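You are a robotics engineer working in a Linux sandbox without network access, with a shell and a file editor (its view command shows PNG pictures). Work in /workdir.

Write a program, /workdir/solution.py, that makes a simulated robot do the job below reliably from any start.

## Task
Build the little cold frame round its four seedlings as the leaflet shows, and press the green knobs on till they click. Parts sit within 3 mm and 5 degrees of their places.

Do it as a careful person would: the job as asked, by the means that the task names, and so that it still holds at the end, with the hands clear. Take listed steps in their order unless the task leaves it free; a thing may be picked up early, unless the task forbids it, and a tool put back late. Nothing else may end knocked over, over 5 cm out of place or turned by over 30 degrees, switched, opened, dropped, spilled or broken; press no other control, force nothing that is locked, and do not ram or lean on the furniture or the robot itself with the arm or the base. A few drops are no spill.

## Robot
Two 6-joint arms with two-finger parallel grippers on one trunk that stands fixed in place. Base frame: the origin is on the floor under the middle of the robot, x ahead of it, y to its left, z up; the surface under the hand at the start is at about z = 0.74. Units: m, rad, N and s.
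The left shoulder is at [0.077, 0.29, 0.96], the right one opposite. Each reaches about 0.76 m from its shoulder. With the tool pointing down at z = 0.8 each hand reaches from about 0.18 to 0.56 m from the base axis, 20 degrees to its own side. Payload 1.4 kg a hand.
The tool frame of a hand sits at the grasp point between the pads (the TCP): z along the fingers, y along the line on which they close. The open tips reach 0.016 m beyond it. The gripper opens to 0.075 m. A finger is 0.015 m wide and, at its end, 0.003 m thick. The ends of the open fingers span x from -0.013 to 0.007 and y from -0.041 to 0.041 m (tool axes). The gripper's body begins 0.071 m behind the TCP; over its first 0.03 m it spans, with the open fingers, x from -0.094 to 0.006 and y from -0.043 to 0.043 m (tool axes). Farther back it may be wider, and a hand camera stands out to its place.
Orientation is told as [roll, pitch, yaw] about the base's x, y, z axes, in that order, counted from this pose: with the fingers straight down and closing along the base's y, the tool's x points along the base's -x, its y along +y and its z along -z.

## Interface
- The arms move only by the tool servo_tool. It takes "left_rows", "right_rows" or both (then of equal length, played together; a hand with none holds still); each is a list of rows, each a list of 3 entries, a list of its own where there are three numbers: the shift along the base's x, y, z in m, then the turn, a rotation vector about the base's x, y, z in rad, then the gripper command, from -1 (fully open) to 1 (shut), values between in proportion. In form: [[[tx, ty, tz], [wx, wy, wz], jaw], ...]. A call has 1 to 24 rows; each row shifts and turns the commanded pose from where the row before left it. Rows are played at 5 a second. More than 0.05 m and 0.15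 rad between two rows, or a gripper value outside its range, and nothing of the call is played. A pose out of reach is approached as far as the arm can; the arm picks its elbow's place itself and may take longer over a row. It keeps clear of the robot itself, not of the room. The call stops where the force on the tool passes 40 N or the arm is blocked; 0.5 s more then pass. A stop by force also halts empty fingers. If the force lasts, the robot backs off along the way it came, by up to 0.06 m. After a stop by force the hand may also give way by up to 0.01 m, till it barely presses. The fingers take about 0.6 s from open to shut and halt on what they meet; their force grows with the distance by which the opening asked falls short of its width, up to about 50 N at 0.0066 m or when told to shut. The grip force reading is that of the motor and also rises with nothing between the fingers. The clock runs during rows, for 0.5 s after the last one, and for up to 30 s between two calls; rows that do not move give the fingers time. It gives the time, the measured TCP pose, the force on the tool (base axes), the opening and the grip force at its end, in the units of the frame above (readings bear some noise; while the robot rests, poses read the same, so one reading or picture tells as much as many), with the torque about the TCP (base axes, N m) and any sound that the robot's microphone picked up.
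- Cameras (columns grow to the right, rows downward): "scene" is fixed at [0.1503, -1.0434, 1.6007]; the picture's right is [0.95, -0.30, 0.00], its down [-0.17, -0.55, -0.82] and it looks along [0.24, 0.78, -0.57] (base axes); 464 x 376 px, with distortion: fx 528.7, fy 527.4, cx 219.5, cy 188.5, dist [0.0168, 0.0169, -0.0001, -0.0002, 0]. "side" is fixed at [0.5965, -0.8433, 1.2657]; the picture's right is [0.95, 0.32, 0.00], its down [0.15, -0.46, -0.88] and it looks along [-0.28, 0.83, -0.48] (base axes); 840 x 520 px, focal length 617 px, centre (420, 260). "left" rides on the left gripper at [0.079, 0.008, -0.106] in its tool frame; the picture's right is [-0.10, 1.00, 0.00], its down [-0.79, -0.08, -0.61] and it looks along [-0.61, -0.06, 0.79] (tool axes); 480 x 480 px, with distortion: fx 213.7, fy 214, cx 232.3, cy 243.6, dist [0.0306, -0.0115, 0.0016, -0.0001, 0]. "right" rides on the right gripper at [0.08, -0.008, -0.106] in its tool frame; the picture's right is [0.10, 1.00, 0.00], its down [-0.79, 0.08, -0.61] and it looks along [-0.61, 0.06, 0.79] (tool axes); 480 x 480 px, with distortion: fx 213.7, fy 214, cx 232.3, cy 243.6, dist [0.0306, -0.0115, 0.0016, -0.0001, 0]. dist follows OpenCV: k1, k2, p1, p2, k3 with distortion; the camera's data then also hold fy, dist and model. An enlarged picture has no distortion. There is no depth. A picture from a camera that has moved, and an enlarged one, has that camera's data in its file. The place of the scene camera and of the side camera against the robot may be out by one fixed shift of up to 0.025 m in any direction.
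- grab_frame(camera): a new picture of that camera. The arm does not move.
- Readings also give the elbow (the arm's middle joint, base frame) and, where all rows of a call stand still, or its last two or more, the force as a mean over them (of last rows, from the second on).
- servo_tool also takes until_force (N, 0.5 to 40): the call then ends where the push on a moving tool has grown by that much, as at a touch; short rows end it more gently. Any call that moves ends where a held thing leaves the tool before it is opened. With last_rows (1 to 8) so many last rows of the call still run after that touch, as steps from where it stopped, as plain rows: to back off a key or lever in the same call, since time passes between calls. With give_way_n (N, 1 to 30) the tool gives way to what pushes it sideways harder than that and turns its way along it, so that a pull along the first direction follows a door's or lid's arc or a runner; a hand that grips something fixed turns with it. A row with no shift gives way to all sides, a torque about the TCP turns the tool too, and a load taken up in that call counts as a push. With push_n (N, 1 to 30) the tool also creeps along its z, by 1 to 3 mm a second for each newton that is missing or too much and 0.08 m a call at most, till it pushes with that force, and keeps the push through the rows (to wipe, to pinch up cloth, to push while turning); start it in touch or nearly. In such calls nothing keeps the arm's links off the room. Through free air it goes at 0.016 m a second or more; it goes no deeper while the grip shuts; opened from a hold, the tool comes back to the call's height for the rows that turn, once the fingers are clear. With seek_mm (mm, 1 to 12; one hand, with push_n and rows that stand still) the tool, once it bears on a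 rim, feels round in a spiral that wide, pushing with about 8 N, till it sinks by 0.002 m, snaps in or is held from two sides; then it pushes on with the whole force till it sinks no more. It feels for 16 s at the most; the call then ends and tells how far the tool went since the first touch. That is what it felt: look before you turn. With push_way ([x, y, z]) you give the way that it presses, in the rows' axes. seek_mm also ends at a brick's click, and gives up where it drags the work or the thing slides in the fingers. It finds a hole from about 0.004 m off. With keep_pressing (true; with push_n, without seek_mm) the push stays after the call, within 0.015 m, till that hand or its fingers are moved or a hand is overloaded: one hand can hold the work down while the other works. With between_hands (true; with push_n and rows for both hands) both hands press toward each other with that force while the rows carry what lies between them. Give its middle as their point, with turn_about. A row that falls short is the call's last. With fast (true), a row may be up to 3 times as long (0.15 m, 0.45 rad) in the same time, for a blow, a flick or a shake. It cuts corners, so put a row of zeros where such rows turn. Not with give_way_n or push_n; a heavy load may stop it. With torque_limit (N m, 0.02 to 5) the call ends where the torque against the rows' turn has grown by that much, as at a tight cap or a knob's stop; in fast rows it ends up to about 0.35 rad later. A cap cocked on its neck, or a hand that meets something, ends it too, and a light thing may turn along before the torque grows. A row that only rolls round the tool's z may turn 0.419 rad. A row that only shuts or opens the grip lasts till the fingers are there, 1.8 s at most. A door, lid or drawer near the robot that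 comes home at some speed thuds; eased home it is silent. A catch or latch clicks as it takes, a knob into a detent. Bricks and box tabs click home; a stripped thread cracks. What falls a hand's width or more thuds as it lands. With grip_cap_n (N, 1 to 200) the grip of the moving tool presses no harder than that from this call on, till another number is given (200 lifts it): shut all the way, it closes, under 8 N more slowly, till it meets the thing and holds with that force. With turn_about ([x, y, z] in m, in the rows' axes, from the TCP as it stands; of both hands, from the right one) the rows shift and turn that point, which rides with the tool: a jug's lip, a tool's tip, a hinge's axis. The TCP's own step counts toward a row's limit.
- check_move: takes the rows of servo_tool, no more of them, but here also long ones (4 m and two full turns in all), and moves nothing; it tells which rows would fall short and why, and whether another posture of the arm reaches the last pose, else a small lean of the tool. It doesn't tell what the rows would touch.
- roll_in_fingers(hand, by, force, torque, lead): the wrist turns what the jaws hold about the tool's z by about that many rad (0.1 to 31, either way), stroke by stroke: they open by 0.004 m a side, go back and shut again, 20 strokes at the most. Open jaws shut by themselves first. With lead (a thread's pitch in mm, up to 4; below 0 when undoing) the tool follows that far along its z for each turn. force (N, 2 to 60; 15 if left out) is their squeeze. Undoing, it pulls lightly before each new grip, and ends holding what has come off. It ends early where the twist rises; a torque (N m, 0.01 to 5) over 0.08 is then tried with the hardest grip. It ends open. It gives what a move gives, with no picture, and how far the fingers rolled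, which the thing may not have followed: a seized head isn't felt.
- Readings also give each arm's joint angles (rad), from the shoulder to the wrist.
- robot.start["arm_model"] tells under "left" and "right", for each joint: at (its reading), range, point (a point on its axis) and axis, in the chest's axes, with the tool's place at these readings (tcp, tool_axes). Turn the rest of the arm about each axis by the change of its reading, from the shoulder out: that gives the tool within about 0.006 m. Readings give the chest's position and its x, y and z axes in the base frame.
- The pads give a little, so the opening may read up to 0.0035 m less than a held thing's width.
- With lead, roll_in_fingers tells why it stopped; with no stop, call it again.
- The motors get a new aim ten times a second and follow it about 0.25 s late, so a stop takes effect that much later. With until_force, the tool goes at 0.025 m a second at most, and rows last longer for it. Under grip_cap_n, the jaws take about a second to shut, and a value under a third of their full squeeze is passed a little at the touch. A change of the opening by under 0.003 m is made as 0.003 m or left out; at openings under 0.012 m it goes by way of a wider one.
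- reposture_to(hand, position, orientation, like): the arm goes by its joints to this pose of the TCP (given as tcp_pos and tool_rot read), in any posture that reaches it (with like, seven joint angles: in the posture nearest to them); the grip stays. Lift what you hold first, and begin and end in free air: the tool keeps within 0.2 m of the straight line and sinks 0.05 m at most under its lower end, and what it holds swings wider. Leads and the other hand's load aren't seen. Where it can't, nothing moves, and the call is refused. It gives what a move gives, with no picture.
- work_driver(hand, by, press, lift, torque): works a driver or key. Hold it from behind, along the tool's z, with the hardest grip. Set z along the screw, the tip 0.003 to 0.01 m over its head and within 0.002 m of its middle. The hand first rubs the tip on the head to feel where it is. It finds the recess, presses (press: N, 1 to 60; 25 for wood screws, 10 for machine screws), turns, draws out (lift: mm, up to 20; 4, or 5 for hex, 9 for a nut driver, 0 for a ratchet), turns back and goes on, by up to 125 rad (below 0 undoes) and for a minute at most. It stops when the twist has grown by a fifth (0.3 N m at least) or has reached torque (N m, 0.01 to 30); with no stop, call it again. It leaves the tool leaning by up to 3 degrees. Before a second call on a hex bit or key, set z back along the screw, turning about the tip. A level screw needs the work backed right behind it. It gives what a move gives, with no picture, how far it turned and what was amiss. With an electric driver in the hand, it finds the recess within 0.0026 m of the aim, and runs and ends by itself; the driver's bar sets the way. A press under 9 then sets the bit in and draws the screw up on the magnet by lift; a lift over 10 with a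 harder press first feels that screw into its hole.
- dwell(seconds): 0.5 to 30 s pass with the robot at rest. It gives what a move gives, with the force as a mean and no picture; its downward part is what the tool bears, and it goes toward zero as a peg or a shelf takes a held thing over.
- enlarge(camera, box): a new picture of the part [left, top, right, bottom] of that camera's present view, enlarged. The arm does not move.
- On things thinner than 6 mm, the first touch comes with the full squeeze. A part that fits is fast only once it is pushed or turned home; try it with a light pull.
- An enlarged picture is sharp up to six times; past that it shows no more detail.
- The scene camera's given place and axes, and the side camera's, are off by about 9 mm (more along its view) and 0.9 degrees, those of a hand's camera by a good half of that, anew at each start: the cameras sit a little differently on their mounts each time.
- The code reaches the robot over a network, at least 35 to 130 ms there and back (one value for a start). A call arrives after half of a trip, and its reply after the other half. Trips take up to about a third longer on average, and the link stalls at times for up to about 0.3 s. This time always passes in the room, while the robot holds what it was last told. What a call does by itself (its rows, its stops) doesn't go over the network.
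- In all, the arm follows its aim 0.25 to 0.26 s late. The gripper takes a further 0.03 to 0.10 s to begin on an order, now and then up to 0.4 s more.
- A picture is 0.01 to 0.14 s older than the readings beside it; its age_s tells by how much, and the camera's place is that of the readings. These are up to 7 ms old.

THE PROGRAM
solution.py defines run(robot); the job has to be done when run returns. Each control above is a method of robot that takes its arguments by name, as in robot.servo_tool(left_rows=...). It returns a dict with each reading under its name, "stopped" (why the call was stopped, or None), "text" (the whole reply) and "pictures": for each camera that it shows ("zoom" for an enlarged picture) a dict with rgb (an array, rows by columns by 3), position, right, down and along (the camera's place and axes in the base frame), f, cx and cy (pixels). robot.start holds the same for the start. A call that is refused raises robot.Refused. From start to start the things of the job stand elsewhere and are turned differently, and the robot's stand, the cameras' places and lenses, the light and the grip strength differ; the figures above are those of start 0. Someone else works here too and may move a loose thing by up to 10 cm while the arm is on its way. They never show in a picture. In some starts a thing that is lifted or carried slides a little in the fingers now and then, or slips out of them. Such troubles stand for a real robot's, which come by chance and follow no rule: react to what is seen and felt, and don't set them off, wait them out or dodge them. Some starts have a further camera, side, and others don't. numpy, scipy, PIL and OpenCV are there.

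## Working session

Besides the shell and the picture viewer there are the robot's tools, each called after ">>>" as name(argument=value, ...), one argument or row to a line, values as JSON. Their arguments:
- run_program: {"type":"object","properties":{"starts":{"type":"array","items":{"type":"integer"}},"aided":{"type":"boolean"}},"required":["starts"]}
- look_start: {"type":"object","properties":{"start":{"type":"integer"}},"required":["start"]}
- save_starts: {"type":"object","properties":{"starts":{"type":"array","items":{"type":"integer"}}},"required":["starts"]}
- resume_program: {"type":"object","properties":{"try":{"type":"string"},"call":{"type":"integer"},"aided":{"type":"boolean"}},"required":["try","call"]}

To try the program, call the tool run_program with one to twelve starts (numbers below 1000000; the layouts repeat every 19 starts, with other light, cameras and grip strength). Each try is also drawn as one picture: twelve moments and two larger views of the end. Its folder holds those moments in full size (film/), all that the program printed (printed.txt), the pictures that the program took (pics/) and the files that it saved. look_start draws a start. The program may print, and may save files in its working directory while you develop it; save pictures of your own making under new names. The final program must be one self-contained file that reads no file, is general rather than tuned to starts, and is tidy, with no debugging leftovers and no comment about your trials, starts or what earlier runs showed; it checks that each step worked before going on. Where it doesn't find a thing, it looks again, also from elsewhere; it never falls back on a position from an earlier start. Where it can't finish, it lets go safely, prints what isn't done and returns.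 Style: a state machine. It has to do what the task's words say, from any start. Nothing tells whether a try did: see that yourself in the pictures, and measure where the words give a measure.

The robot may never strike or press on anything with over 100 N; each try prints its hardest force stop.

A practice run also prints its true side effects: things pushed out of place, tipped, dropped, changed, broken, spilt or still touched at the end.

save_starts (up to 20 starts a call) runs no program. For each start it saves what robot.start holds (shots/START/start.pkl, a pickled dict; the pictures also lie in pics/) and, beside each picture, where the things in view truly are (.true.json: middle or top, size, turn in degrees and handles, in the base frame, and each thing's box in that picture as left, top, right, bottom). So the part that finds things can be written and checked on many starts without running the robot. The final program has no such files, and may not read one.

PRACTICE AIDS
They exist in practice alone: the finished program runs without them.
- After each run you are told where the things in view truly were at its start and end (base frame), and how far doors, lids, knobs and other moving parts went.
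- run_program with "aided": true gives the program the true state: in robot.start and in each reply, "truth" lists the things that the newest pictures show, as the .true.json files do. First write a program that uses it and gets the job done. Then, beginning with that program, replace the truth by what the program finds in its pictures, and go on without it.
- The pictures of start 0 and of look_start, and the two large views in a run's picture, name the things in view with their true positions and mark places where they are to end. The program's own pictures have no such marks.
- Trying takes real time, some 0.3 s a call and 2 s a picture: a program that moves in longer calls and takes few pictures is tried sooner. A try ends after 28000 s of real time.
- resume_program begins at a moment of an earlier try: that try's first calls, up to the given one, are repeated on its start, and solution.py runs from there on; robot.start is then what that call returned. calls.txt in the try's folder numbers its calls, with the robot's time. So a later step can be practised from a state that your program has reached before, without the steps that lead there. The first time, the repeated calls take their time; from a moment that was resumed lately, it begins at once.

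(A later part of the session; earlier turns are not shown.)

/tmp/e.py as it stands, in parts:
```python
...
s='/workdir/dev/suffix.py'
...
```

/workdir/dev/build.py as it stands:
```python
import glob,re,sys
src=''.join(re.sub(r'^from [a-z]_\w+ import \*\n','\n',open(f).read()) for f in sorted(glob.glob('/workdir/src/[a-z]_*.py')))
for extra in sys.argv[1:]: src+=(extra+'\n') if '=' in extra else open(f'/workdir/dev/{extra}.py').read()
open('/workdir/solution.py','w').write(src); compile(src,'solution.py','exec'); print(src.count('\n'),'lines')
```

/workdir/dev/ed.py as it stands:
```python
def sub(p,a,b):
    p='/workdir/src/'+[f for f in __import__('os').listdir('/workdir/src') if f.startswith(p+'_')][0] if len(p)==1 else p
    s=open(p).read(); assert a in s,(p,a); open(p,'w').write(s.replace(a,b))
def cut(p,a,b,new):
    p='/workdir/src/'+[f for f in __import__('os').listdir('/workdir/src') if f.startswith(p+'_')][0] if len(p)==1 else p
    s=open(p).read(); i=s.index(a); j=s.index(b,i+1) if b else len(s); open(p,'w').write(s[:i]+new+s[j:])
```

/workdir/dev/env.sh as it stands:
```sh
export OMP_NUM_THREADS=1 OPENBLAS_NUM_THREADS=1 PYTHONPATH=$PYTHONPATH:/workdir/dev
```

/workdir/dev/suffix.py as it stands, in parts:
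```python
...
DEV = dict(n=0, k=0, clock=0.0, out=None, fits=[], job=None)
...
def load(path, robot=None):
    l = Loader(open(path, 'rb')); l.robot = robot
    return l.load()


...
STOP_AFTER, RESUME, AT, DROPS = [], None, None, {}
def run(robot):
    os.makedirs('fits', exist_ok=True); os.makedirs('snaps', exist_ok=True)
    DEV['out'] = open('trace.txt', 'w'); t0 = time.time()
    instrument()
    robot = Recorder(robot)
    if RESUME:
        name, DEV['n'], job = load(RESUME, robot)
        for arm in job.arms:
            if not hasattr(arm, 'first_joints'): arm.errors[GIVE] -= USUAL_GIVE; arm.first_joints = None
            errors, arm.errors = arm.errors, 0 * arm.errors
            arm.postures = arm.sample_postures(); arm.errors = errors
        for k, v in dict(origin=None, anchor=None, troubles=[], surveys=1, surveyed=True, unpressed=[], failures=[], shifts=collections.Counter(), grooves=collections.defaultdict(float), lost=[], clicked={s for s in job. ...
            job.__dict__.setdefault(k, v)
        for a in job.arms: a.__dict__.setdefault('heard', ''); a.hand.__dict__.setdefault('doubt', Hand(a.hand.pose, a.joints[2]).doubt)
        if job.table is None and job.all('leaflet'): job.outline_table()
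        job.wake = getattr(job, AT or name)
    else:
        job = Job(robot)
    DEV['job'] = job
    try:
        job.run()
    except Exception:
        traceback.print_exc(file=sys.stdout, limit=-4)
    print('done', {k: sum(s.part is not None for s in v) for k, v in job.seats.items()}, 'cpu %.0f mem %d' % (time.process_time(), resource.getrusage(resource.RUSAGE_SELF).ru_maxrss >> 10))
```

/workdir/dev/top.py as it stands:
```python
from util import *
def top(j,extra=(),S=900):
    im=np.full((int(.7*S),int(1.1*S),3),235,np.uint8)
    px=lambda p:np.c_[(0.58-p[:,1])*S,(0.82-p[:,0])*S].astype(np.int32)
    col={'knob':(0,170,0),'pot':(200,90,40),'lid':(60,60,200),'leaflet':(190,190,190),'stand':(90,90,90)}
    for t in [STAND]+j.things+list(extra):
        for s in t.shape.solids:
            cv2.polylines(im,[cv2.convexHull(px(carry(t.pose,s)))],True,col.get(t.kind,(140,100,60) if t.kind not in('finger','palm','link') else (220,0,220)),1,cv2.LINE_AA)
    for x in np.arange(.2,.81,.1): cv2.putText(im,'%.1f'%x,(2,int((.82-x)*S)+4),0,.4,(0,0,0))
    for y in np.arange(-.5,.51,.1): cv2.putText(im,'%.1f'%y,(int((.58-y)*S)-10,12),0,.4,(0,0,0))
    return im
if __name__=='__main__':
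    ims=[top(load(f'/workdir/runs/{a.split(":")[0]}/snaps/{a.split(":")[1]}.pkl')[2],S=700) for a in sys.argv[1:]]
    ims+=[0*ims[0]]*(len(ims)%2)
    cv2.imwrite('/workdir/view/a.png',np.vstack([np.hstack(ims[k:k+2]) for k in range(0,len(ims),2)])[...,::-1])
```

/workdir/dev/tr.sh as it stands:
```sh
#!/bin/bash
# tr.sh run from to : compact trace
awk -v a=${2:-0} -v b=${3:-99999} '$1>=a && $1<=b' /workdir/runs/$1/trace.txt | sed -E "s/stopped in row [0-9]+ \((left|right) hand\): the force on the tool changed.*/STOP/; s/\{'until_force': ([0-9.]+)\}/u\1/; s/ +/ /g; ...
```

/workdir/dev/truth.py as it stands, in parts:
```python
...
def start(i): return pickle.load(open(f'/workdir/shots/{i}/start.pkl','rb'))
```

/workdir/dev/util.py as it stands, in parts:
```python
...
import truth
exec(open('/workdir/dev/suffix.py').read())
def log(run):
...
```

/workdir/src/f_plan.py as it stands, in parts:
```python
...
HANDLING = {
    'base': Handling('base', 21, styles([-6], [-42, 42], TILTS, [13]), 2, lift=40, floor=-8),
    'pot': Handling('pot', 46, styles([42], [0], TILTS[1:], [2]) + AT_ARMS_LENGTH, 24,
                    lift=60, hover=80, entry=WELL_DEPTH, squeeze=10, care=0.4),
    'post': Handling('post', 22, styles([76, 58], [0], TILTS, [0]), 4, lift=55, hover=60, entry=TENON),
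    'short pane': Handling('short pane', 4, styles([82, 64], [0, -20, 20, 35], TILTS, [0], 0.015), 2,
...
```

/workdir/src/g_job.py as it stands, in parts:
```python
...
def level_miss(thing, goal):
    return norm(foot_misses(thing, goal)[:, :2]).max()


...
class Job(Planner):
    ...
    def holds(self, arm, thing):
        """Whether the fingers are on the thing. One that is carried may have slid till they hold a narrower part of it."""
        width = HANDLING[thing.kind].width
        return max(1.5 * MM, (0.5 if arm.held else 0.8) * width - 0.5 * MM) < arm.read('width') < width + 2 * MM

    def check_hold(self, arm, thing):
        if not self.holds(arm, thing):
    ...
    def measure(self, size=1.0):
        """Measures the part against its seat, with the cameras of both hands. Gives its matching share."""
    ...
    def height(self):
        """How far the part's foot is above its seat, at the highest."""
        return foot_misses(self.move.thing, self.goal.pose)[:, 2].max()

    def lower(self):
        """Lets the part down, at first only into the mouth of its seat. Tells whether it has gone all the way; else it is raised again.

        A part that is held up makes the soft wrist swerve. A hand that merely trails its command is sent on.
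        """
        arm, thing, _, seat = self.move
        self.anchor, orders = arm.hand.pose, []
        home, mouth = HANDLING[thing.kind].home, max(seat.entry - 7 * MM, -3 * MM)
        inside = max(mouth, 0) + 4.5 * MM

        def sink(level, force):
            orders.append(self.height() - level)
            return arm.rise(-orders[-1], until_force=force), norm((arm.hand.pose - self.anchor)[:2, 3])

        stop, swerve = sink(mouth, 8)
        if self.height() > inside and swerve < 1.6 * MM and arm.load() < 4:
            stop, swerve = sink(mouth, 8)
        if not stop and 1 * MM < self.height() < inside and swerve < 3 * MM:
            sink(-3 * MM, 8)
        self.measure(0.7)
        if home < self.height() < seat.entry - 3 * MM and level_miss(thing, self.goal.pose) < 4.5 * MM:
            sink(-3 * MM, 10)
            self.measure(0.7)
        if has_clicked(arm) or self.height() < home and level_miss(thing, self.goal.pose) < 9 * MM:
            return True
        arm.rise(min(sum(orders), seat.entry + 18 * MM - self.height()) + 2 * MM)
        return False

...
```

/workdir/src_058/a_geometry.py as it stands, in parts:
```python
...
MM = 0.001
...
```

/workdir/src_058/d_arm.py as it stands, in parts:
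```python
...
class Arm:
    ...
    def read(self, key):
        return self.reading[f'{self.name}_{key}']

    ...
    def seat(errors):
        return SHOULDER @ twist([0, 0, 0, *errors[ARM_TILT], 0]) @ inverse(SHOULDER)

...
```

```bash
cd /workdir/dev; . ./env.sh; python - <<'E'
from ed import *
sub('/workdir/dev/suffix.py',"""        name, DEV['n'], job = load(RESUME, robot)
""","""        paths = [p if '/' in p else '/workdir/runs/%s/snaps/%s.pkl' % tuple(p.split(':')) for p in RESUME.split()]
        name, DEV['n'], job = min((load(p, robot) for p in paths), key=lambda s: abs(max(a.reading['clock'] for a in s[2].arms) - robot.start['clock']))
""")
sub('g','''        width = HANDLING[thing.kind].width
        return max(1.5 * MM, (0.5 if arm.held else 0.8) * width - 0.5 * MM) < arm.read('width') < width + 2 * MM
''','''        width = HANDLING[thing.kind].width
        widest = width + (2 if self.move.seat else 7) * MM
        return max(1.5 * MM, (0.5 if arm.held else 0.8) * width - 0.5 * MM) < arm.read('width') < widest
''')
E
python build.py suffix "RESUME='058_start144:995 058_start143:820 058_start135:741 058_start142:937'" "SETBACKS=8"; ls ../runs/058_start142/snaps | sort -n | tr '\n' ' ' | tail -c 200;  W=170 bash tr.sh 058_start142 800 940 | grep -v "fit \| off " | head -70
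```

```text
2563 lines
l 777.pkl 787.pkl 794.pkl 796.pkl 798.pkl 806.pkl 809.pkl 812.pkl 840.pkl 848.pkl 851.pkl 882.pkl 899.pkl 902.pkl 937.pkl 972.pkl 988.pkl 991.pkl 1026.pkl 1061.pkl 1096.pkl 1131.pkl 1166.pkl 1201.pkl 801 r 4 rows u12 at [474.2, -51.7, 765.2] F [-1.3, -0.5, 0.8] w 38.2 g 0.1 
802 r 1 rows u12 at [474.2, -52.1, 764.0] F [-1.6, -0.4, 0.6] w 38.2 g 0.0 
803 r 1 rows u12 at [475.3, -51.8, 763.4] F [-2.1, -0.2, 0.1] w 38.2 g 0.0 
805 r 1 rows {'grip_cap_n': 200} at [476.0, -51.3, 763.8] F [0.6, 0.1, 0.9] w 20.4 g 49.8 
806 STATE carry
809 r 7 rows {} at [480.8, -25.5, 920.2] F [-0.8, -0.9, -0.5] w 0.0 g 37.0 stopped in row 4 (right hand): the held thing left the tool; the commanded [('heard', 'thud')]
809 TROUBLE the right arm was stopped on its way: stopped in row 4 (right hand): the held thing left the tool; the commanded pose is now the measured one
809 STATE recover
810 r 1 rows {} at [481.1, -25.4, 920.2] F [0.2, 0.6, -0.4] w 0.0 g 36.5 
811 r 1 rows {} at [481.2, -25.5, 920.2] F [-0.2, -0.1, -0.3] w 38.0 g 0.1 
812 STATE choose mem 431
812 STATE survey
836 JUMP 212 find_again base [0.56] 0.8/0.1 [458.74 135.51 762. ] [0. 0. 1.]
836 JUMP 213 find_again post rack [0.68] 0.8/0.1 [ 541.75 -155.89 739.52] [0. 0. 1.]
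836 JUMP 214 find_again pane rack [0.68] 3.9/0.1 [536.1 376.68 740.31] [0. 0. 1.]
836 green [655. 55. 750.] 1.74
840 green [665. 60. 745.] 3.82
840 JUMP 215 examine knob [0.82] 225.4/138.0 [671.65 61.58 735.09] [-0.49 -0.21 0.85]
840 seek knob True [671.48 61.48 744.6 ] lean 31 False
840 STATE choose mem 431
840 STATE grasp left knob [671.48 61.48 744.6 ] to [270. 30. 740.] tilt 25
842 JUMP 218 sight knob [0.4] 3.9/14.4 [673.44 57.66 746.56] [-0.78 -0.04 0.62]
843 l 8 rows u12 at [663.9, 53.0, 832.0] F [2.0, -0.3, 1.0] w 31.9 g 0.0 STOP
845 l 4 rows u12 at [658.9, 53.4, 838.7] F [0.4, 0.5, 2.3] w 31.9 g 0.0 STOP
847 l 4 rows u12 at [659.3, 54.6, 841.5] F [1.0, 0.1, 0.5] w 31.9 g 0.1 STOP
848 TROUBLE the left hand does not get round the knob
848 STATE recover
849 l 1 rows {} at [659.3, 54.6, 841.5] F [1.7, -0.3, 1.9] w 31.9 g 0.1 
850 l 1 rows {} at [659.0, 54.7, 841.4] F [2.4, -0.5, 1.3] w 38.0 g 0.1 
851 STATE choose mem 431
851 STATE survey
878 JUMP 222 find_again base [0.61] 1.7/0.8 [457.23 134.83 762. ] [0. 0. 1.]
878 JUMP 223 find_again post rack [0.7] 0.1/0.0 [ 541.8 -155.84 739.52] [0. 0. 1.]
878 JUMP 224 find_again pane rack [0.69] 0.4/0.1 [536.44 376.94 740.31] [0. 0. 1.]
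878 green [660. 55. 750.] 2.77
882 green [660. 55. 750.] 4.55
882 JUMP 225 examine knob [0.81] 13.5/78.7 [671.37 55.6 734. ] [-0.47 0.12 0.87]
882 seek knob True [671. 55.58 744.16] lean 28 False
882 STATE choose mem 431
882 STATE grasp left knob [671. 55.58 744.16] to [360. 420. 740.] tilt 0
884 JUMP 228 sight knob [0.55] 9.9/14.3 [669.62 52.57 744.73] [-0.61 0.31 0.73]
885 l 8 rows u12 at [651.8, 55.5, 840.3] F [1.7, -1.5, -0.8] w 31.9 g 0.1 
886 l 2 rows u12 at [653.4, 56.7, 836.9] F [2.1, -0.4, -0.5] w 31.9 g 0.1 
887 l 1 rows u12 at [654.0, 58.6, 828.1] F [0.8, -0.2, 0.3] w 31.9 g 0.1 
888 l 1 rows u12 at [653.1, 59.0, 824.4] F [0.3, -0.1, 0.5] w 31.9 g 0.0 
890 l 4 rows u12 at [653.1, 59.0, 824.4] F [-0.9, -0.2, -0.2] w 31.9 g 0.1 
891 l 1 rows u12 at [653.7, 61.3, 818.6] F [1.6, -0.3, 0.0] w 31.9 g 0.0 
892 l 1 rows u12 at [654.0, 61.1, 816.0] F [-0.4, -0.4, 0.7] w 31.9 g 0.1 
893 l 1 rows u12 at [653.9, 62.2, 811.7] F [0.1, -0.4, 0.7] w 31.9 g 0.0 
895 l 4 rows u12 at [653.9, 62.1, 811.4] F [1.3, -0.4, 0.3] w 31.9 g 0.1 
896 l 1 rows u12 at [653.7, 63.1, 808.2] F [1.2, -0.1, 0.6] w 31.9 g 0.1 
897 l 1 rows u12 at [653.7, 63.1, 806.1] F [0.2, -0.4, 0.7] w 31.9 g 0.1 
898 l 1 rows u12 at [652.7, 64.1, 800.3] F [-0.9, 0.6, 0.2] w 31.9 g 0.1 
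899 TROUBLE the left hand does not get round the knob
899 STATE recover
900 l 1 rows {} at [652.9, 64.0, 800.5] F [-1.7, 1.1, 1.1] w 31.9 g 0.0 
901 l 1 rows {} at [652.8, 63.6, 800.8] F [1.0, -0.7, 1.4] w 38.0 g 0.1 
902 STATE choose mem 431
902 STATE survey
933 JUMP 232 find_again base [0.62] 0.1/0.0 [457.31 134.76 762. ] [0. 0. 1.]
933 JUMP 233 find_again post rack [0.74] 0.1/0.1 [ 541.78 -155.96 739.52] [0. 0. 1.]
933 JUMP 234 find_again pane rack [0.75] 0.1/0.0 [536.54 376.91 740.31] [0. 0. 1.]
933 green [660. 55. 750.] 2.70
937 green [665. 60. 745.] 4.63
937 JUMP 235 examine knob [0.82] 15.4/150.4 [663.32 58.23 731.23] [0.06 0.01 1. ]
937 seek knob True [663.3 58.24 740. ] lean 0 False
937 STATE choose mem 431
937 TROUBLE no grasp gets a knob to its place
937 STATE recover
937 STATE choose mem 431
```

>>> resume_program(
  try="058_start144",
  call=995,
)

```text
start 144: the program ran to its end; ended at 1559 s after 191 calls; force stops 0; side effects: none; picture: runs/059_start144/film.png
truly, at the start (base frame, m): frame base middle [0.402, 0.148, 0.751], turned 2.0 degrees; potted seedling middle [0.49, 0.009, 0.776], turned -110.0 degrees; potted seedling middle [0.748, -0.264, 0.776], turned -77.0 degrees; potted seedling middle [0.467, -0.395, 0.776], turned -51.0 degrees; potted seedling middle [0.282, -0.283, 0.776], turned 165.0 degrees; corner post middle [0.487, -0.09, 0.814], turned -172.0 degrees; corner post middle [0.495, -0.146, 0.814], turned 98.0 degrees; corner post middle [0.502, -0.201, 0.814], turned -172.0 degrees; corner post middle [0.51, -0.256, 0.814], turned 98.0 degrees; short pane middle [0.491, 0.4, 0.791], turned -101.0 degrees; short pane middle [0.53, 0.392, 0.791], turned -101.0 degrees; long pane middle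 [0.569, 0.385, 0.791], turned -101.0 degrees; long pane middle [0.609, 0.377, 0.791], turned -101.0 degrees; top frame middle [0.35, 0.399, 0.748], turned -84.0 degrees; frame lid middle [0.386, -0.276, 0.755], turned 93.0 degrees; frame lid middle [0.34, -0.122, 0.755], turned -72.0 degrees
truly, at the end (base frame, m): frame base middle [0.402, 0.147, 0.751], turned 2.0 degrees; potted seedling middle [0.358, 0.176, 0.788], turned -169.0 degrees; potted seedling middle [0.446, 0.119, 0.788], turned 15.0 degrees; potted seedling middle [0.361, 0.116, 0.788], turned 27.0 degrees; potted seedling middle [0.444, 0.178, 0.788], turned -127.0 degrees; corner post middle [0.494, 0.215, 0.814], turned -179.0 degrees; corner post middle [0.304, 0.208, 0.814], turned -88.0 degrees; corner post middle [0.31, 0.078, 0.814], turned 2.0 degrees; corner post middle [0.5, 0.086, 0.814], turned 92.0 degrees; short pane middle [0.496, 0.151, 0.807], turned 93.0 degrees; short pane middle [0.307, 0.142, 0.807], turned 93.0 degrees; long pane middle [0.405, 0.082, 0.807], turned -177.0 degrees; long pane middle [0.399, 0.212, 0.807], turned -178.0 degrees; top frame middle [0.402, 0.147, 0.862], turned -178.0 degrees; frame lid middle [0.386, -0.276, 0.755], turned 93.0 degrees; frame lid middle [0.34, -0.122, 0.755], turned -72.0 degrees
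1091 carry trouble: the knob can not be brought to its place as it is held
1182 insert trouble: the knob does not go in
Stopped, since the knob does not go in.
Not done: 1 x knob, 2 x lid.
done {'pot': 4, 'post': 4, 'short pane': 2, 'long pane': 2, 'frame': 1, 'knob': 3, 'lid': 0} cpu 33 mem 529
```

```bash
cd /workdir/dev; W=170 bash tr.sh 059_start144 990 1200 | grep -v "fit \| off " | head -120
```

```text
995 STATE survey
1026 JUMP 1 find_again base [0.65] 0.5/0.0 [403.13 149.82 762. ] [0. 0. 1.]
1026 JUMP 2 find_again post rack [0.63] 1.2/0.2 [ 497.48 -171.55 740.14] [0. 0. 1.]
1026 JUMP 3 find_again pane rack [0.77] 0.6/0.1 [548.2 388.8 739.46] [0. 0. 1.]
1026 green [555. -10. 750.] 4.46
1030 green [555. -10. 750.] 7.78
1030 JUMP 4 examine knob [0.71] 3.7/0.4 [566.83 -13.48 746.69] [-0.89 0.44 0.12]
1030 seek knob True [566.84 -13.53 748.98] lean 83 False
1030 STATE choose mem 376
1030 STATE grasp right knob [566.84 -13.53 748.98] to None tilt 66
1032 JUMP 7 sight knob [0.55] 0.1/9.3 [566.54 -14.12 749.12] [-0.88 0.46 0.09]
1033 r 4 rows u12 at [547.3, -2.1, 766.0] F [0.1, 0.7, 0.9] w 38.1 g 0.0 
1034 r 1 rows u12 at [547.9, -2.3, 765.8] F [0.4, 0.1, 5.5] w 37.7 g 0.0 
1035 r 1 rows u12 at [549.4, -2.2, 765.6] F [-3.1, -2.5, 0.8] w 38.1 g 0.1 
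1036 r 1 rows u12 at [550.3, -1.6, 766.4] F [-0.8, -0.2, 4.1] w 38.1 g 0.1 
1038 r 1 rows {'grip_cap_n': 200} at [550.8, -2.0, 766.4] F [1.3, 1.0, 4.1] w 25.5 g 56.3 
1039 STATE lay_down
1041 r 2 rows u6 at [449.7, -366.0, 759.5] F [-2.6, -0.4, 2.4] w 25.5 g 55.7 
1042 r 1 rows {} at [449.8, -365.8, 759.6] F [-2.6, 0.0, 0.5] w 38.4 g 0.1 
1043 STATE choose mem 376
1043 STATE survey
1075 JUMP 9 find_again base [0.66] 0.4/0.1 [402.73 149.75 762. ] [0. 0. 1.]
1075 JUMP 10 find_again post rack [0.61] 0.4/0.4 [ 497.85 -171.59 740.14] [0. 0. 1.]
1075 JUMP 11 find_again pane rack [0.77] 0.7/0.1 [547.55 388.76 739.46] [0. 0. 1.]
1075 green [ 445. -360. 750.] 2.48
1079 green [ 445. -360. 750.] 5.44
1079 JUMP 12 examine knob [0.7] 375.4/26.0 [ 450.19 -371.03 747.05] [-0.61 0.78 0.11]
1079 seek knob True [ 450.2 -370.99 749.14] lean 84 False
1079 STATE choose mem 376
1079 STATE grasp right knob [ 450.2 -370.99 749.14] to [459. 9. 749.] tilt 50
1082 r 4 rows u12 at [438.3, -356.8, 765.6] F [-0.3, -0.2, 1.6] w 32.0 g 0.0 
1083 r 1 rows u12 at [438.7, -356.1, 764.7] F [-0.1, 0.2, 1.3] w 32.0 g 0.0 
1085 r 1 rows u12 at [437.6, -354.2, 764.0] F [1.5, 0.5, 1.5] w 32.0 g 0.1 
1086 r 1 rows u12 at [438.0, -354.7, 764.3] F [0.5, -0.5, -0.2] w 32.0 g 0.0 
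1087 r 1 rows u12 at [437.3, -354.2, 764.4] F [1.6, -0.9, -0.3] w 32.0 g 0.0 
1089 r 1 rows {'grip_cap_n': 200} at [438.0, -354.0, 764.9] F [-0.2, -0.2, -0.6] w 19.7 g 56.2 
1090 STATE carry
1091 TROUBLE the knob can not be brought to its place as it is held
1091 STATE recover
1092 r 1 rows {} at [437.9, -354.6, 833.7] F [0.3, -0.3, -2.0] w 19.7 g 56.0 
1092 STATE carry
1094 STATE insert
1096 r 4 rows u10 at [434.3, -352.3, 766.5] F [0.6, -0.7, 0.5] w 19.7 g 56.1 
1097 r 1 rows u10 at [436.5, -352.7, 766.7] F [-1.7, -0.8, 0.3] w 19.7 g 56.2 
1099 r 1 rows u8 at [436.9, -353.5, 763.3] F [0.4, 0.4, 2.7] w 19.7 g 56.1 STOP
1100 STATE release
1101 r 1 rows {} at [437.2, -353.8, 763.2] F [-0.5, 0.8, 1.8] w 27.9 g 0.0 
1102 STATE verify
1103 STATE choose mem 376
1103 STATE survey
1135 JUMP 23 find_again base [0.6] 0.6/0.1 [403.09 150.27 762. ] [0. 0. 1.]
1135 JUMP 24 find_again post rack [0.69] 0.6/0.1 [ 497.35 -171.31 740.14] [0. 0. 1.]
1135 JUMP 25 find_again pane rack [0.76] 1.3/0.1 [548.14 389.88 739.46] [0. 0. 1.]
1135 STATE choose mem 376
1135 STATE grasp right knob [ 450.91 -369.91 748.76] to [321. 9. 749.] tilt 50
1138 r 4 rows u12 at [435.8, -352.5, 768.6] F [-0.2, -0.1, 0.3] w 32.0 g 0.0 
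1139 r 1 rows u12 at [436.0, -354.0, 767.3] F [-2.8, 1.0, 2.9] w 32.0 g 0.1 
1140 r 1 rows u12 at [436.0, -354.0, 767.2] F [-2.6, 0.3, 3.9] w 32.0 g 0.3 
1142 r 1 rows {'grip_cap_n': 200} at [436.5, -354.4, 767.5] F [-0.3, 0.4, 1.9] w 20.1 g 55.9 
1143 STATE carry
1146 STATE insert
1148 r 4 rows u10 at [339.0, 3.9, 769.1] F [-0.1, -0.4, 0.6] w 20.1 g 56.1 
1149 r 1 rows u10 at [338.2, 3.8, 767.3] F [0.4, -0.2, -0.1] w 20.1 g 55.8 
1150 r 1 rows u10 at [338.3, 3.7, 767.3] F [1.6, 0.9, -0.5] w 20.1 g 55.8 
1151 r 1 rows u10 at [339.8, 4.5, 768.1] F [0.8, 0.4, 0.0] w 20.1 g 55.8 
1153 r 1 rows u8 at [340.2, 5.3, 764.9] F [-0.7, -0.4, 0.3] w 19.7 g 56.0 
1154 STATE release
1155 r 1 rows {} at [340.2, 4.8, 763.8] F [0.5, 0.4, 0.6] w 27.9 g 0.0 
1156 STATE verify
1157 STATE choose mem 376
1157 STATE grasp right knob [321.79 9.73 748.77] to [360. -30. 740.] tilt 50
1161 r 4 rows u12 at [336.7, 1.5, 760.0] F [-0.3, -0.9, 0.8] w 32.0 g 0.1 
1162 r 1 rows u12 at [336.0, 1.5, 759.5] F [0.0, 1.2, 0.3] w 32.0 g 0.1 
1163 r 1 rows u12 at [334.3, 1.7, 758.5] F [0.8, -0.6, 2.2] w 32.0 g 0.2 
1164 r 1 rows u12 at [334.2, 1.6, 758.6] F [-1.0, -0.1, 0.4] w 32.0 g 0.0 
1166 r 1 rows u12 at [336.1, 3.0, 759.8] F [-0.9, 0.0, -0.2] w 32.0 g 0.0 
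1167 r 1 rows u12 at [335.8, 3.3, 760.0] F [1.2, -0.3, -0.7] w 32.0 g 0.1 
1168 r 1 rows u12 at [335.5, 3.0, 760.5] F [-1.5, 0.2, 0.4] w 32.0 g 0.1 
1170 r 1 rows {'grip_cap_n': 200} at [335.4, 2.8, 761.0] F [-1.0, -0.2, 0.7] w 19.7 g 56.3 
1171 STATE carry
1173 STATE insert
1174 JUMP 38 measure knob [0.87] 7.6/13.1 [351.9 -32.01 809.63] [ 0.21 -0.01 0.98]
1175 r 6 rows u10 at [345.4, -17.1, 775.4] F [-0.6, 0.6, -0.5] w 19.7 g 56.3 
1176 r 1 rows u10 at [345.5, -19.1, 775.3] F [0.8, 0.1, -0.5] w 19.7 g 55.9 
1177 r 1 rows u10 at [345.1, -18.8, 775.5] F [0.9, 0.0, -0.9] w 19.7 g 55.8 
1179 r 1 rows u8 at [346.1, -19.0, 773.0] F [-2.6, -1.4, 3.5] w 19.7 g 55.6 
1180 JUMP 41 measure knob [0.68] 6.5/3.2 [360.26 -29.45 746.98] [-0.05 -0. 1. ]
1182 TROUBLE the knob does not go in
1182 STATE give_up
1183 r 1 rows u6 at [345.9, -20.4, 773.5] F [0.3, 0.4, -1.2] w 19.7 g 56.0 STOP
1184 r 1 rows {} at [345.7, -20.2, 773.4] F [0.2, 0.0, -0.9] w 37.7 g 0.1 
1185 STATE finish
```

```bash
cd /workdir/dev; . ./env.sh; python - <<'E'
from ed import *
sub('g','''        if home < self.height() < seat.entry - 3 * MM and level_miss(thing, self.goal.pose) < 4.5 * MM:
            sink(-3 * MM, 10)
            self.measure(0.7)
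''','''        if home < self.height() < seat.entry - 3 * MM and level_miss(thing, self.goal.pose) < 4.5 * MM:
            sink(-3 * MM, 10)
            self.measure(0.7)
        elif not seat.parent and home < self.height() < 12 * MM and sink(-3 * MM, 8)[0]:
            return True
''')
E
python top.py 058_start142:937 058_start143:820 058_start135:741; grep -n "leaflet" ../src/*.py
```

```text
../src/b_shapes.py:219:def leaflet_shape():
../src/b_shapes.py:234:          'post rack': post_rack_shape(), 'pane rack': pane_rack_shape(), 'leaflet': leaflet_shape()}
../src/c_vision.py:120:            if thing.kind in (*GREENS, 'leaflet'):
../src/e_bench.py:19:STOCK = {'leaflet': (1, 0.6), 'frame': (1, 0.7), 'post rack': (1, 0.55), 'pane rack': (1, 0.5),
../src/e_bench.py:72:        unseen = [] if self.all('leaflet') and len(self.racks()) == 2 else [UNSEEN]
../src/f_plan.py:72:# The leaflet's steps in their order, each with its seats on the base.
```

View /workdir/view/a.png

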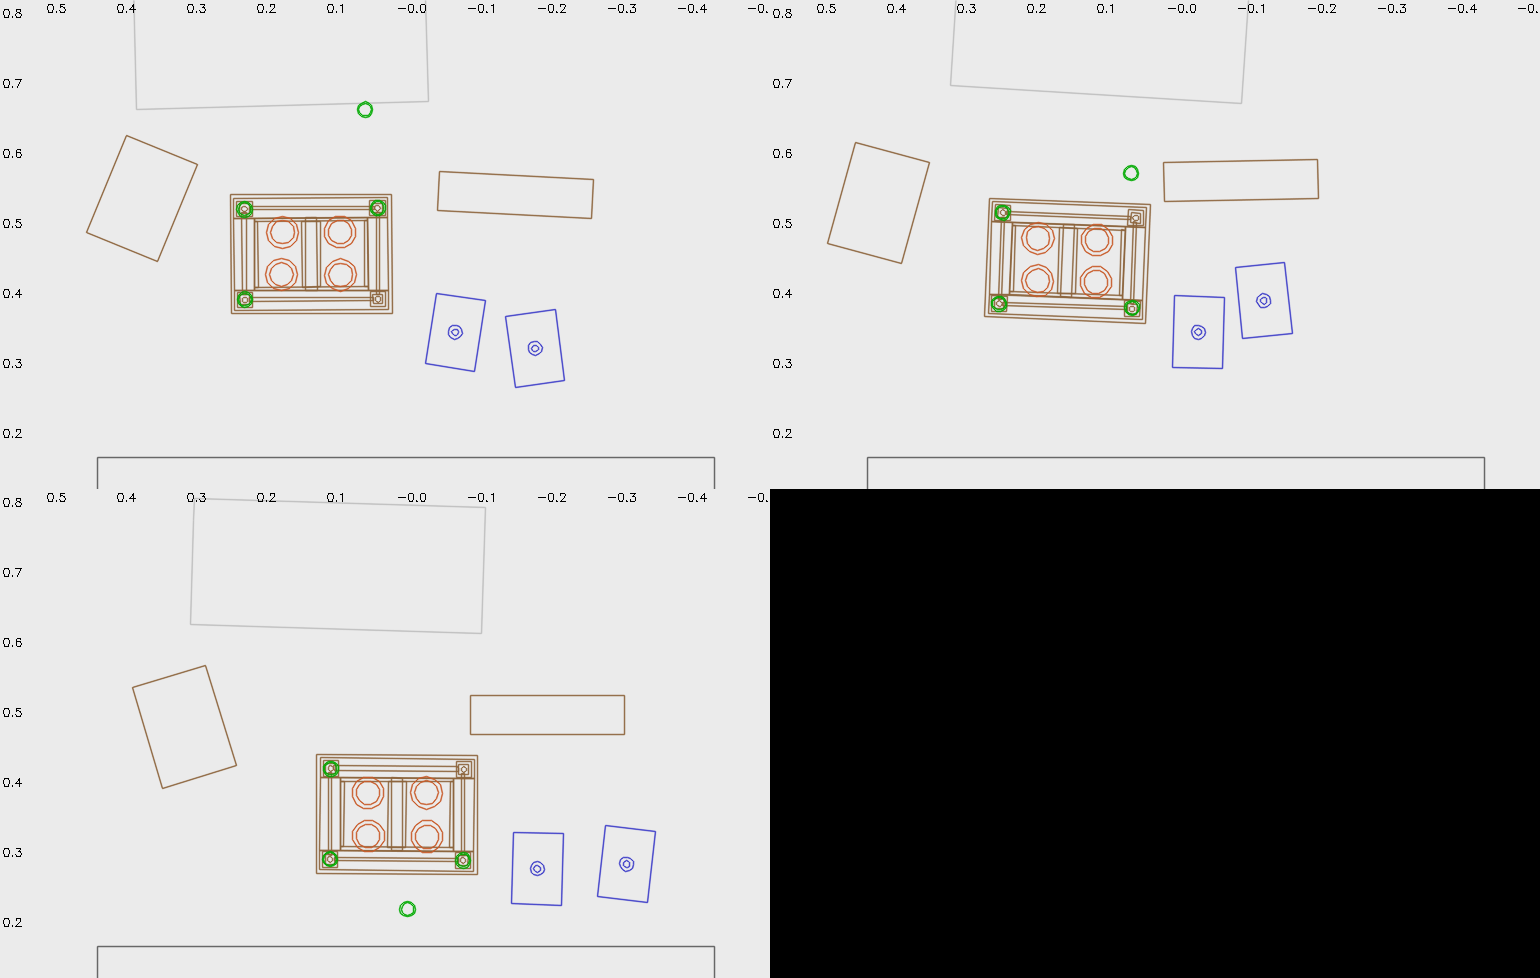

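```bash
cd /workdir/dev; . ./env.sh; rm -rf ../runs/059_start144/{pics,fits,film}; python build.py suffix "RESUME='058_start144:995 058_start143:820 058_start135:741 058_start142:937'" "SETBACKS=7"; grep -c TROUBLE ../runs/058_start143/trace.txt; grep TROUBLE ../runs/058_start143/trace.txt | head -4;  grep TROUBLE ../runs/058_start135/trace.txt | head -4
```

```text
2565 lines
11
 103  150.6 TROUBLE the knob is not where it should be
 787  923.9 TROUBLE no grasp gets a knob to its place
 820  972.5 TROUBLE no grasp gets a knob to its place
 856 1026.5 TROUBLE no grasp gets a knob to its place
  73  110.1 TROUBLE the knob is not where it should be
 709  792.8 TROUBLE no grasp gets a knob to its place
 741  840.8 TROUBLE no grasp gets a knob to its place
 776  893.3 TROUBLE no grasp gets a knob to its place
```

>>> resume_program(
  try="058_start143",
  call=820,
)

```text
start 143: the program ran to its end; ended at 1241 s after 214 calls; force stops 0; side effects: none; picture: runs/060_start143/film.png
truly, at the start (base frame, m): frame base middle [0.456, 0.16, 0.751], turned 82.0 degrees; potted seedling middle [0.404, -0.264, 0.776], turned -26.0 degrees; potted seedling middle [0.564, -0.281, 0.776], turned 167.0 degrees; potted seedling middle [0.31, -0.348, 0.776], turned 0.0 degrees; potted seedling middle [0.305, -0.219, 0.776], turned -28.0 degrees; corner post middle [0.559, -0.009, 0.814], turned -178.0 degrees; corner post middle [0.561, -0.065, 0.814], turned 92.0 degrees; corner post middle [0.563, -0.121, 0.814], turned -178.0 degrees; corner post middle [0.564, -0.177, 0.814], turned 92.0 degrees; short pane middle [0.502, 0.417, 0.791], turned -82.0 degrees; short pane middle [0.541, 0.423, 0.791], turned -82.0 degrees; long pane middle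 [0.581, 0.429, 0.791], turned -82.0 degrees; long pane middle [0.621, 0.435, 0.791], turned -82.0 degrees; top frame middle [0.357, 0.461, 0.748], turned 76.0 degrees; frame lid middle [0.347, -0.035, 0.755], turned -92.0 degrees; frame lid middle [0.391, -0.128, 0.755], turned -84.0 degrees
truly, at the end (base frame, m): frame base middle [0.445, 0.154, 0.751], turned 88.0 degrees; potted seedling middle [0.475, 0.112, 0.788], turned 78.0 degrees; potted seedling middle [0.415, 0.113, 0.788], turned -150.0 degrees; potted seedling middle [0.416, 0.197, 0.788], turned -1.0 degrees; potted seedling middle [0.477, 0.197, 0.788], turned -60.0 degrees; corner post middle [0.513, 0.247, 0.814], turned 178.0 degrees; corner post middle [0.507, 0.057, 0.814], turned 89.0 degrees; corner post middle [0.383, 0.252, 0.814], turned -92.0 degrees; corner post middle [0.377, 0.062, 0.814], turned -2.0 degrees; short pane middle [0.441, 0.059, 0.807], turned 178.0 degrees; short pane middle [0.448, 0.249, 0.807], turned 178.0 degrees; long pane middle [0.38, 0.157, 0.807], turned 88.0 degrees; long pane middle [0.51, 0.153, 0.807], turned 88.0 degrees; top frame middle [0.445, 0.154, 0.862], turned 88.0 degrees; frame lid middle [0.444, 0.109, 0.88], turned -92.0 degrees; frame lid middle [0.447, 0.198, 0.88], turned -92.0 degrees
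done {'pot': 4, 'post': 4, 'short pane': 2, 'long pane': 2, 'frame': 1, 'knob': 4, 'lid': 2} cpu 49 mem 421
```

>>> resume_program(
  try="058_start135",
  call=741,
)

```text
start 135: the program ran to its end; ended at 1136 s after 226 calls; force stops 0; side effects: none; picture: runs/061_start135/film.png
truly, at the start (base frame, m): frame base middle [0.355, 0.015, 0.751], turned -91.0 degrees; potted seedling middle [0.616, -0.165, 0.776], turned 34.0 degrees; potted seedling middle [0.415, -0.152, 0.776], turned 13.0 degrees; potted seedling middle [0.361, -0.423, 0.776], turned 114.0 degrees; potted seedling middle [0.385, -0.286, 0.776], turned -63.0 degrees; corner post middle [0.496, -0.118, 0.814], turned 179.0 degrees; corner post middle [0.495, -0.174, 0.814], turned 89.0 degrees; corner post middle [0.494, -0.23, 0.814], turned 179.0 degrees; corner post middle [0.494, -0.286, 0.814], turned 89.0 degrees; short pane middle [0.426, 0.301, 0.791], turned -73.0 degrees; short pane middle [0.465, 0.312, 0.791], turned -73.0 degrees; long pane middle [0.503, 0.324, 0.791], turned -73.0 degrees; long pane middle [0.541, 0.335, 0.791], turned -73.0 degrees; top frame middle [0.275, 0.298, 0.748], turned -89.0 degrees; frame lid middle [0.277, -0.185, 0.755], turned -91.0 degrees; frame lid middle [0.283, -0.312, 0.755], turned -97.0 degrees
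truly, at the end (base frame, m): frame base middle [0.355, 0.015, 0.751], turned -91.0 degrees; potted seedling middle [0.385, -0.028, 0.788], turned 63.0 degrees; potted seedling middle [0.323, -0.028, 0.788], turned -33.0 degrees; potted seedling middle [0.324, 0.056, 0.788], turned 128.0 degrees; potted seedling middle [0.386, 0.056, 0.788], turned -47.0 degrees; corner post middle [0.421, 0.109, 0.814], turned 179.0 degrees; corner post middle [0.289, -0.08, 0.814], turned -1.0 degrees; corner post middle [0.291, 0.111, 0.814], turned -90.0 degrees; corner post middle [0.419, -0.082, 0.814], turned 89.0 degrees; short pane middle [0.354, -0.08, 0.807], turned -1.0 degrees; short pane middle [0.356, 0.11, 0.807], turned -1.0 degrees; long pane middle [0.419, 0.013, 0.807], turned -91.0 degrees; long pane middle [0.29, 0.015, 0.807], turned -91.0 degrees; top frame middle [0.355, 0.014, 0.862], turned -91.0 degrees; frame lid middle [0.355, 0.059, 0.88], turned -91.0 degrees; frame lid middle [0.355, -0.029, 0.88], turned -91.0 degrees
787 lay_down trouble: the left arm was stopped on its way: stopped in row 17 (left hand): the held thing left the tool; the commanded pose is now the measured one
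done {'pot': 4, 'post': 4, 'short pane': 2, 'long pane': 2, 'frame': 1, 'knob': 4, 'lid': 2} cpu 49 mem 505
```

```bash
cd /workdir/dev; W=170 bash tr.sh 061_start135 770 900 | grep -v "fit \| off \|find_again" | head -70; echo; W=170 bash tr.sh 060_start143 850 930 | grep -v "fit \| off \|find_again" | head -40
```

```text
772 green [220. -5. 760.] 1.55
776 green [220. -5. 760.] 5.46
776 JUMP 4 examine knob [0.86] 3.5/120.1 [219.8 -2.64 737.08] [0. 0.01 1. ]
776 seek knob True [219.81 -2.59 740. ] lean 0 False
776 STATE choose mem 376
776 STATE grasp left knob [219.81 -2.59 740. ] to None tilt 0
780 l 4 rows u12 at [208.7, -7.5, 764.9] F [-0.1, -0.5, 0.6] w 38.1 g 0.0 
781 l 1 rows u12 at [210.1, -6.8, 763.9] F [0.1, 0.4, 0.5] w 38.1 g 0.1 
782 l 1 rows u12 at [210.7, -6.5, 764.0] F [0.8, -0.7, 0.4] w 38.1 g 0.0 
783 l 1 rows u12 at [211.6, -5.6, 764.0] F [-0.4, 0.2, 0.3] w 38.1 g 0.0 
785 l 1 rows {'grip_cap_n': 200} at [212.7, -5.6, 763.4] F [0.0, -1.0, 1.8] w 20.1 g 56.8 
786 STATE lay_down
787 l 17 rows {} at [330.7, 300.5, 805.6] F [0.9, 0.8, 0.2] w 0.0 g 43.9 stopped in row 17 (left hand): the held thing left the tool; the commanded 
787 TROUBLE the left arm was stopped on its way: stopped in row 17 (left hand): the held thing left the tool; the commanded pose is now the measured one
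787 STATE recover
788 l 1 rows {} at [330.4, 300.6, 805.6] F [0.2, 0.6, -0.3] w 0.0 g 44.2 
789 l 1 rows {} at [330.5, 300.0, 805.8] F [-1.4, -0.1, -0.3] w 38.1 g 0.1 
790 STATE choose mem 505
790 STATE survey
821 green [320. 260. 750.] 3.14
825 green [320. 260. 750.] 6.40
825 JUMP 11 examine knob [0.77] 293.3/107.9 [320.16 269.75 745.86] [ 0.2 -0.97 0.13]
825 seek knob True [319.99 269.76 748.92] lean 83 False
825 STATE choose mem 505
825 STATE grasp left knob [319.99 269.76 748.92] to [330. 318. 749.] tilt 83
828 l 4 rows u12 at [317.8, 254.8, 759.6] F [-1.2, 0.2, 0.6] w 32.1 g 0.1 
829 l 1 rows u12 at [318.5, 253.8, 758.5] F [0.4, 0.1, 0.4] w 32.1 g 0.0 
831 l 1 rows {'grip_cap_n': 200} at [318.6, 253.0, 758.9] F [-0.5, 0.2, 0.3] w 19.8 g 57.2 
832 STATE carry
834 STATE insert
836 l 4 rows u10 at [330.7, 336.6, 764.0] F [-0.4, 0.1, 0.3] w 19.8 g 56.8 
837 l 1 rows u10 at [331.1, 335.5, 764.3] F [-0.7, 0.7, -0.2] w 19.8 g 57.1 
838 l 1 rows u10 at [330.7, 334.2, 763.9] F [0.5, 1.0, -0.2] w 19.8 g 56.9 
839 l 1 rows u10 at [331.3, 334.5, 764.9] F [-1.2, 0.0, -0.4] w 19.8 g 57.2 
841 l 1 rows u8 at [332.2, 335.3, 761.2] F [0.3, 0.4, 1.1] w 19.8 g 56.8 
842 STATE release
843 l 1 rows {} at [332.2, 335.1, 760.9] F [0.6, 0.2, 0.9] w 27.9 g 0.1 
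844 STATE verify
845 STATE choose mem 505
845 STATE grasp left knob [330.31 317.77 747.77] to [510. 210. 740.] tilt 50
848 l 4 rows u12 at [330.0, 341.7, 761.6] F [-1.1, -0.2, 0.6] w 31.8 g 0.1 
849 l 1 rows u12 at [330.4, 342.1, 761.1] F [-0.2, -0.6, -0.7] w 31.8 g 0.1 
851 l 1 rows {'grip_cap_n': 200} at [331.5, 342.4, 761.5] F [-0.8, -0.7, 0.5] w 19.8 g 57.2 
852 STATE carry
854 STATE insert
856 l 4 rows u10 at [497.9, 208.0, 771.2] F [-0.7, -0.1, 0.3] w 19.8 g 56.9 
857 l 1 rows u10 at [497.9, 209.0, 769.8] F [-0.2, -0.9, 1.6] w 19.8 g 56.7 
859 l 1 rows u8 at [499.6, 208.4, 765.9] F [-1.7, 0.6, 2.1] w 19.8 g 56.9 
860 STATE release
861 l 1 rows {} at [499.5, 209.0, 764.8] F [-0.4, 0.2, 0.9] w 27.6 g 0.0 
862 STATE verify
863 STATE choose mem 505
863 STATE grasp left knob [510.73 209.83 739.53] to [420. -83. 870.] tilt 30
866 l 4 rows u12 at [502.6, 208.8, 764.5] F [-0.6, 0.5, 0.5] w 37.8 g 0.0 
867 l 1 rows u12 at [504.3, 209.1, 764.4] F [-0.4, 0.3, 1.2] w 37.8 g 0.1 
868 l 1 rows u12 at [505.0, 210.2, 764.6] F [-0.9, -0.3, 0.0] w 37.8 g 0.0 
870 l 1 rows {'grip_cap_n': 200} at [507.1, 210.4, 765.8] F [-0.5, 0.2, -0.4] w 19.8 g 57.3 
871 STATE carry
874 STATE insert
877 l 2 rows u10 at [412.4, -80.8, 911.6] F [0.5, 0.4, 1.2] w 19.8 g 57.1 
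878 l 1 rows u10 at [413.2, -81.6, 910.7] F [0.1, 0.0, 0.5] w 19.8 g 57.3 
879 l 1 rows u10 at [413.3, -81.6, 910.7] F [0.8, -0.1, 0.2] w 19.8 g 56.9 
880 l 1 rows u10 at [414.5, -82.1, 911.2] F [-0.5, -0.2, 1.3] w 19.8 g 57.0 
883 l 1 rows u8 at [414.3, -82.0, 902.9] F [-0.3, -1.0, 0.7] w 19.8 g 57.0 
884 l 1 rows u8 at [416.9, -84.3, 897.3] F [-1.2, 1.4, 4.9] w 19.8 g 56.8 
886 STATE press
887 l 3 rows {} at [416.4, -83.8, 897.1] F [-1.1, 1.9, 4.8] w 19.8 g 57.3 
888 l 5 rows {} at [416.2, -83.4, 894.8] F [0.1, 0.3, 10.8] w 20.1 g 56.6 [('heard', 'snap')]
889 l 5 rows {} at [416.1, -84.0, 897.5] F [0.1, -2.2, 1.9] w 20.1 g 56.9 
889 STATE release

852 green [570. 65. 750.] 1.70
856 green [570. 65. 755.] 5.73
856 JUMP 4 examine knob [0.8] 8.5/1.5 [572.92 64.73 732.83] [0.02 0.02 1. ]
856 seek knob True [572.87 64.65 740. ] lean 0 False
856 STATE choose mem 377
856 STATE grasp left knob [572.87 64.65 740. ] to None tilt 27
859 l 4 rows u12 at [586.0, 60.7, 764.1] F [-0.5, -0.2, 0.7] w 73.9 g 0.1 
860 l 1 rows u12 at [588.8, 59.7, 763.2] F [-3.1, 1.0, 0.8] w 73.9 g 0.1 
861 l 1 rows u12 at [588.4, 59.3, 763.5] F [3.4, -0.5, 2.9] w 73.8 g 0.1 
862 l 1 rows u12 at [588.8, 60.5, 764.0] F [-3.5, 0.7, 1.1] w 73.9 g 0.1 
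864 l 1 rows u12 at [586.7, 58.3, 765.0] F [3.7, 2.0, 2.7] w 73.7 g 0.1 
865 l 1 rows u12 at [585.6, 57.2, 766.6] F [-2.5, 0.5, 1.1] w 73.9 g 0.1 
867 l 1 rows u12 at [585.2, 55.8, 765.3] F [-3.0, -0.5, 0.0] w 73.9 g 0.0 
869 l 1 rows {'grip_cap_n': 200} at [585.0, 55.5, 765.2] F [-0.9, 0.9, 3.3] w 19.9 g 50.9 
870 STATE lay_down
872 l 2 rows u6 at [295.4, 391.5, 767.2] F [0.2, 0.0, -0.1] w 19.9 g 51.5 STOP
873 l 1 rows {} at [295.6, 391.2, 767.3] F [-0.5, -0.5, 0.3] w 38.0 g 0.1 
874 STATE choose mem 421
874 STATE survey
906 green [300. 395. 750.] 2.41
910 green [300. 395. 755.] 6.02
910 JUMP 13 examine knob [0.79] 427.9/0.4 [301.88 395.04 738.13] [ 0. -0. 1.]
910 seek knob True [301.93 395.04 740. ] lean 0 False
910 STATE choose mem 421
910 STATE grasp left knob [301.93 395.04 740. ] to [509. 59. 870.] tilt 20
913 l 4 rows u12 at [290.1, 398.6, 763.0] F [0.1, -0.3, 2.1] w 38.0 g 0.0 
914 l 1 rows u12 at [290.0, 397.6, 762.8] F [-0.1, -0.4, 0.8] w 38.0 g 0.1 
915 l 1 rows u12 at [290.2, 397.9, 760.5] F [-0.7, -0.6, 0.9] w 38.0 g 0.1 
916 l 1 rows u12 at [289.4, 398.1, 760.6] F [-0.1, -0.5, 0.0] w 38.0 g 0.1 
918 l 1 rows u12 at [291.2, 399.5, 762.2] F [0.1, -0.8, -0.7] w 38.0 g 0.0 
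920 l 1 rows {'grip_cap_n': 200} at [291.2, 399.3, 762.1] F [-0.2, -0.1, -0.4] w 20.0 g 50.6 
921 STATE carry
924 STATE insert
927 l 2 rows u10 at [502.8, 54.6, 906.7] F [2.7, -1.6, 3.2] w 20.0 g 50.9 
928 l 1 rows u10 at [503.9, 54.1, 906.8] F [3.3, -1.2, 3.7] w 20.0 g 50.5 
929 l 1 rows u10 at [505.3, 53.8, 906.1] F [3.7, -1.4, 0.4] w 20.0 g 51.3 
930 l 1 rows u10 at [506.0, 53.0, 907.0] F [0.1, 0.5, -0.6] w 20.0 g 51.0 
```

```bash
cd /workdir/dev; . ./env.sh; rm -rf ../runs/0{58,59,60,61}_*/{pics,fits,film}; cp -r ../src ../src_062; python build.py suffix; du -sh /workdir
```

```text
2563 lines
317M	/workdir
```

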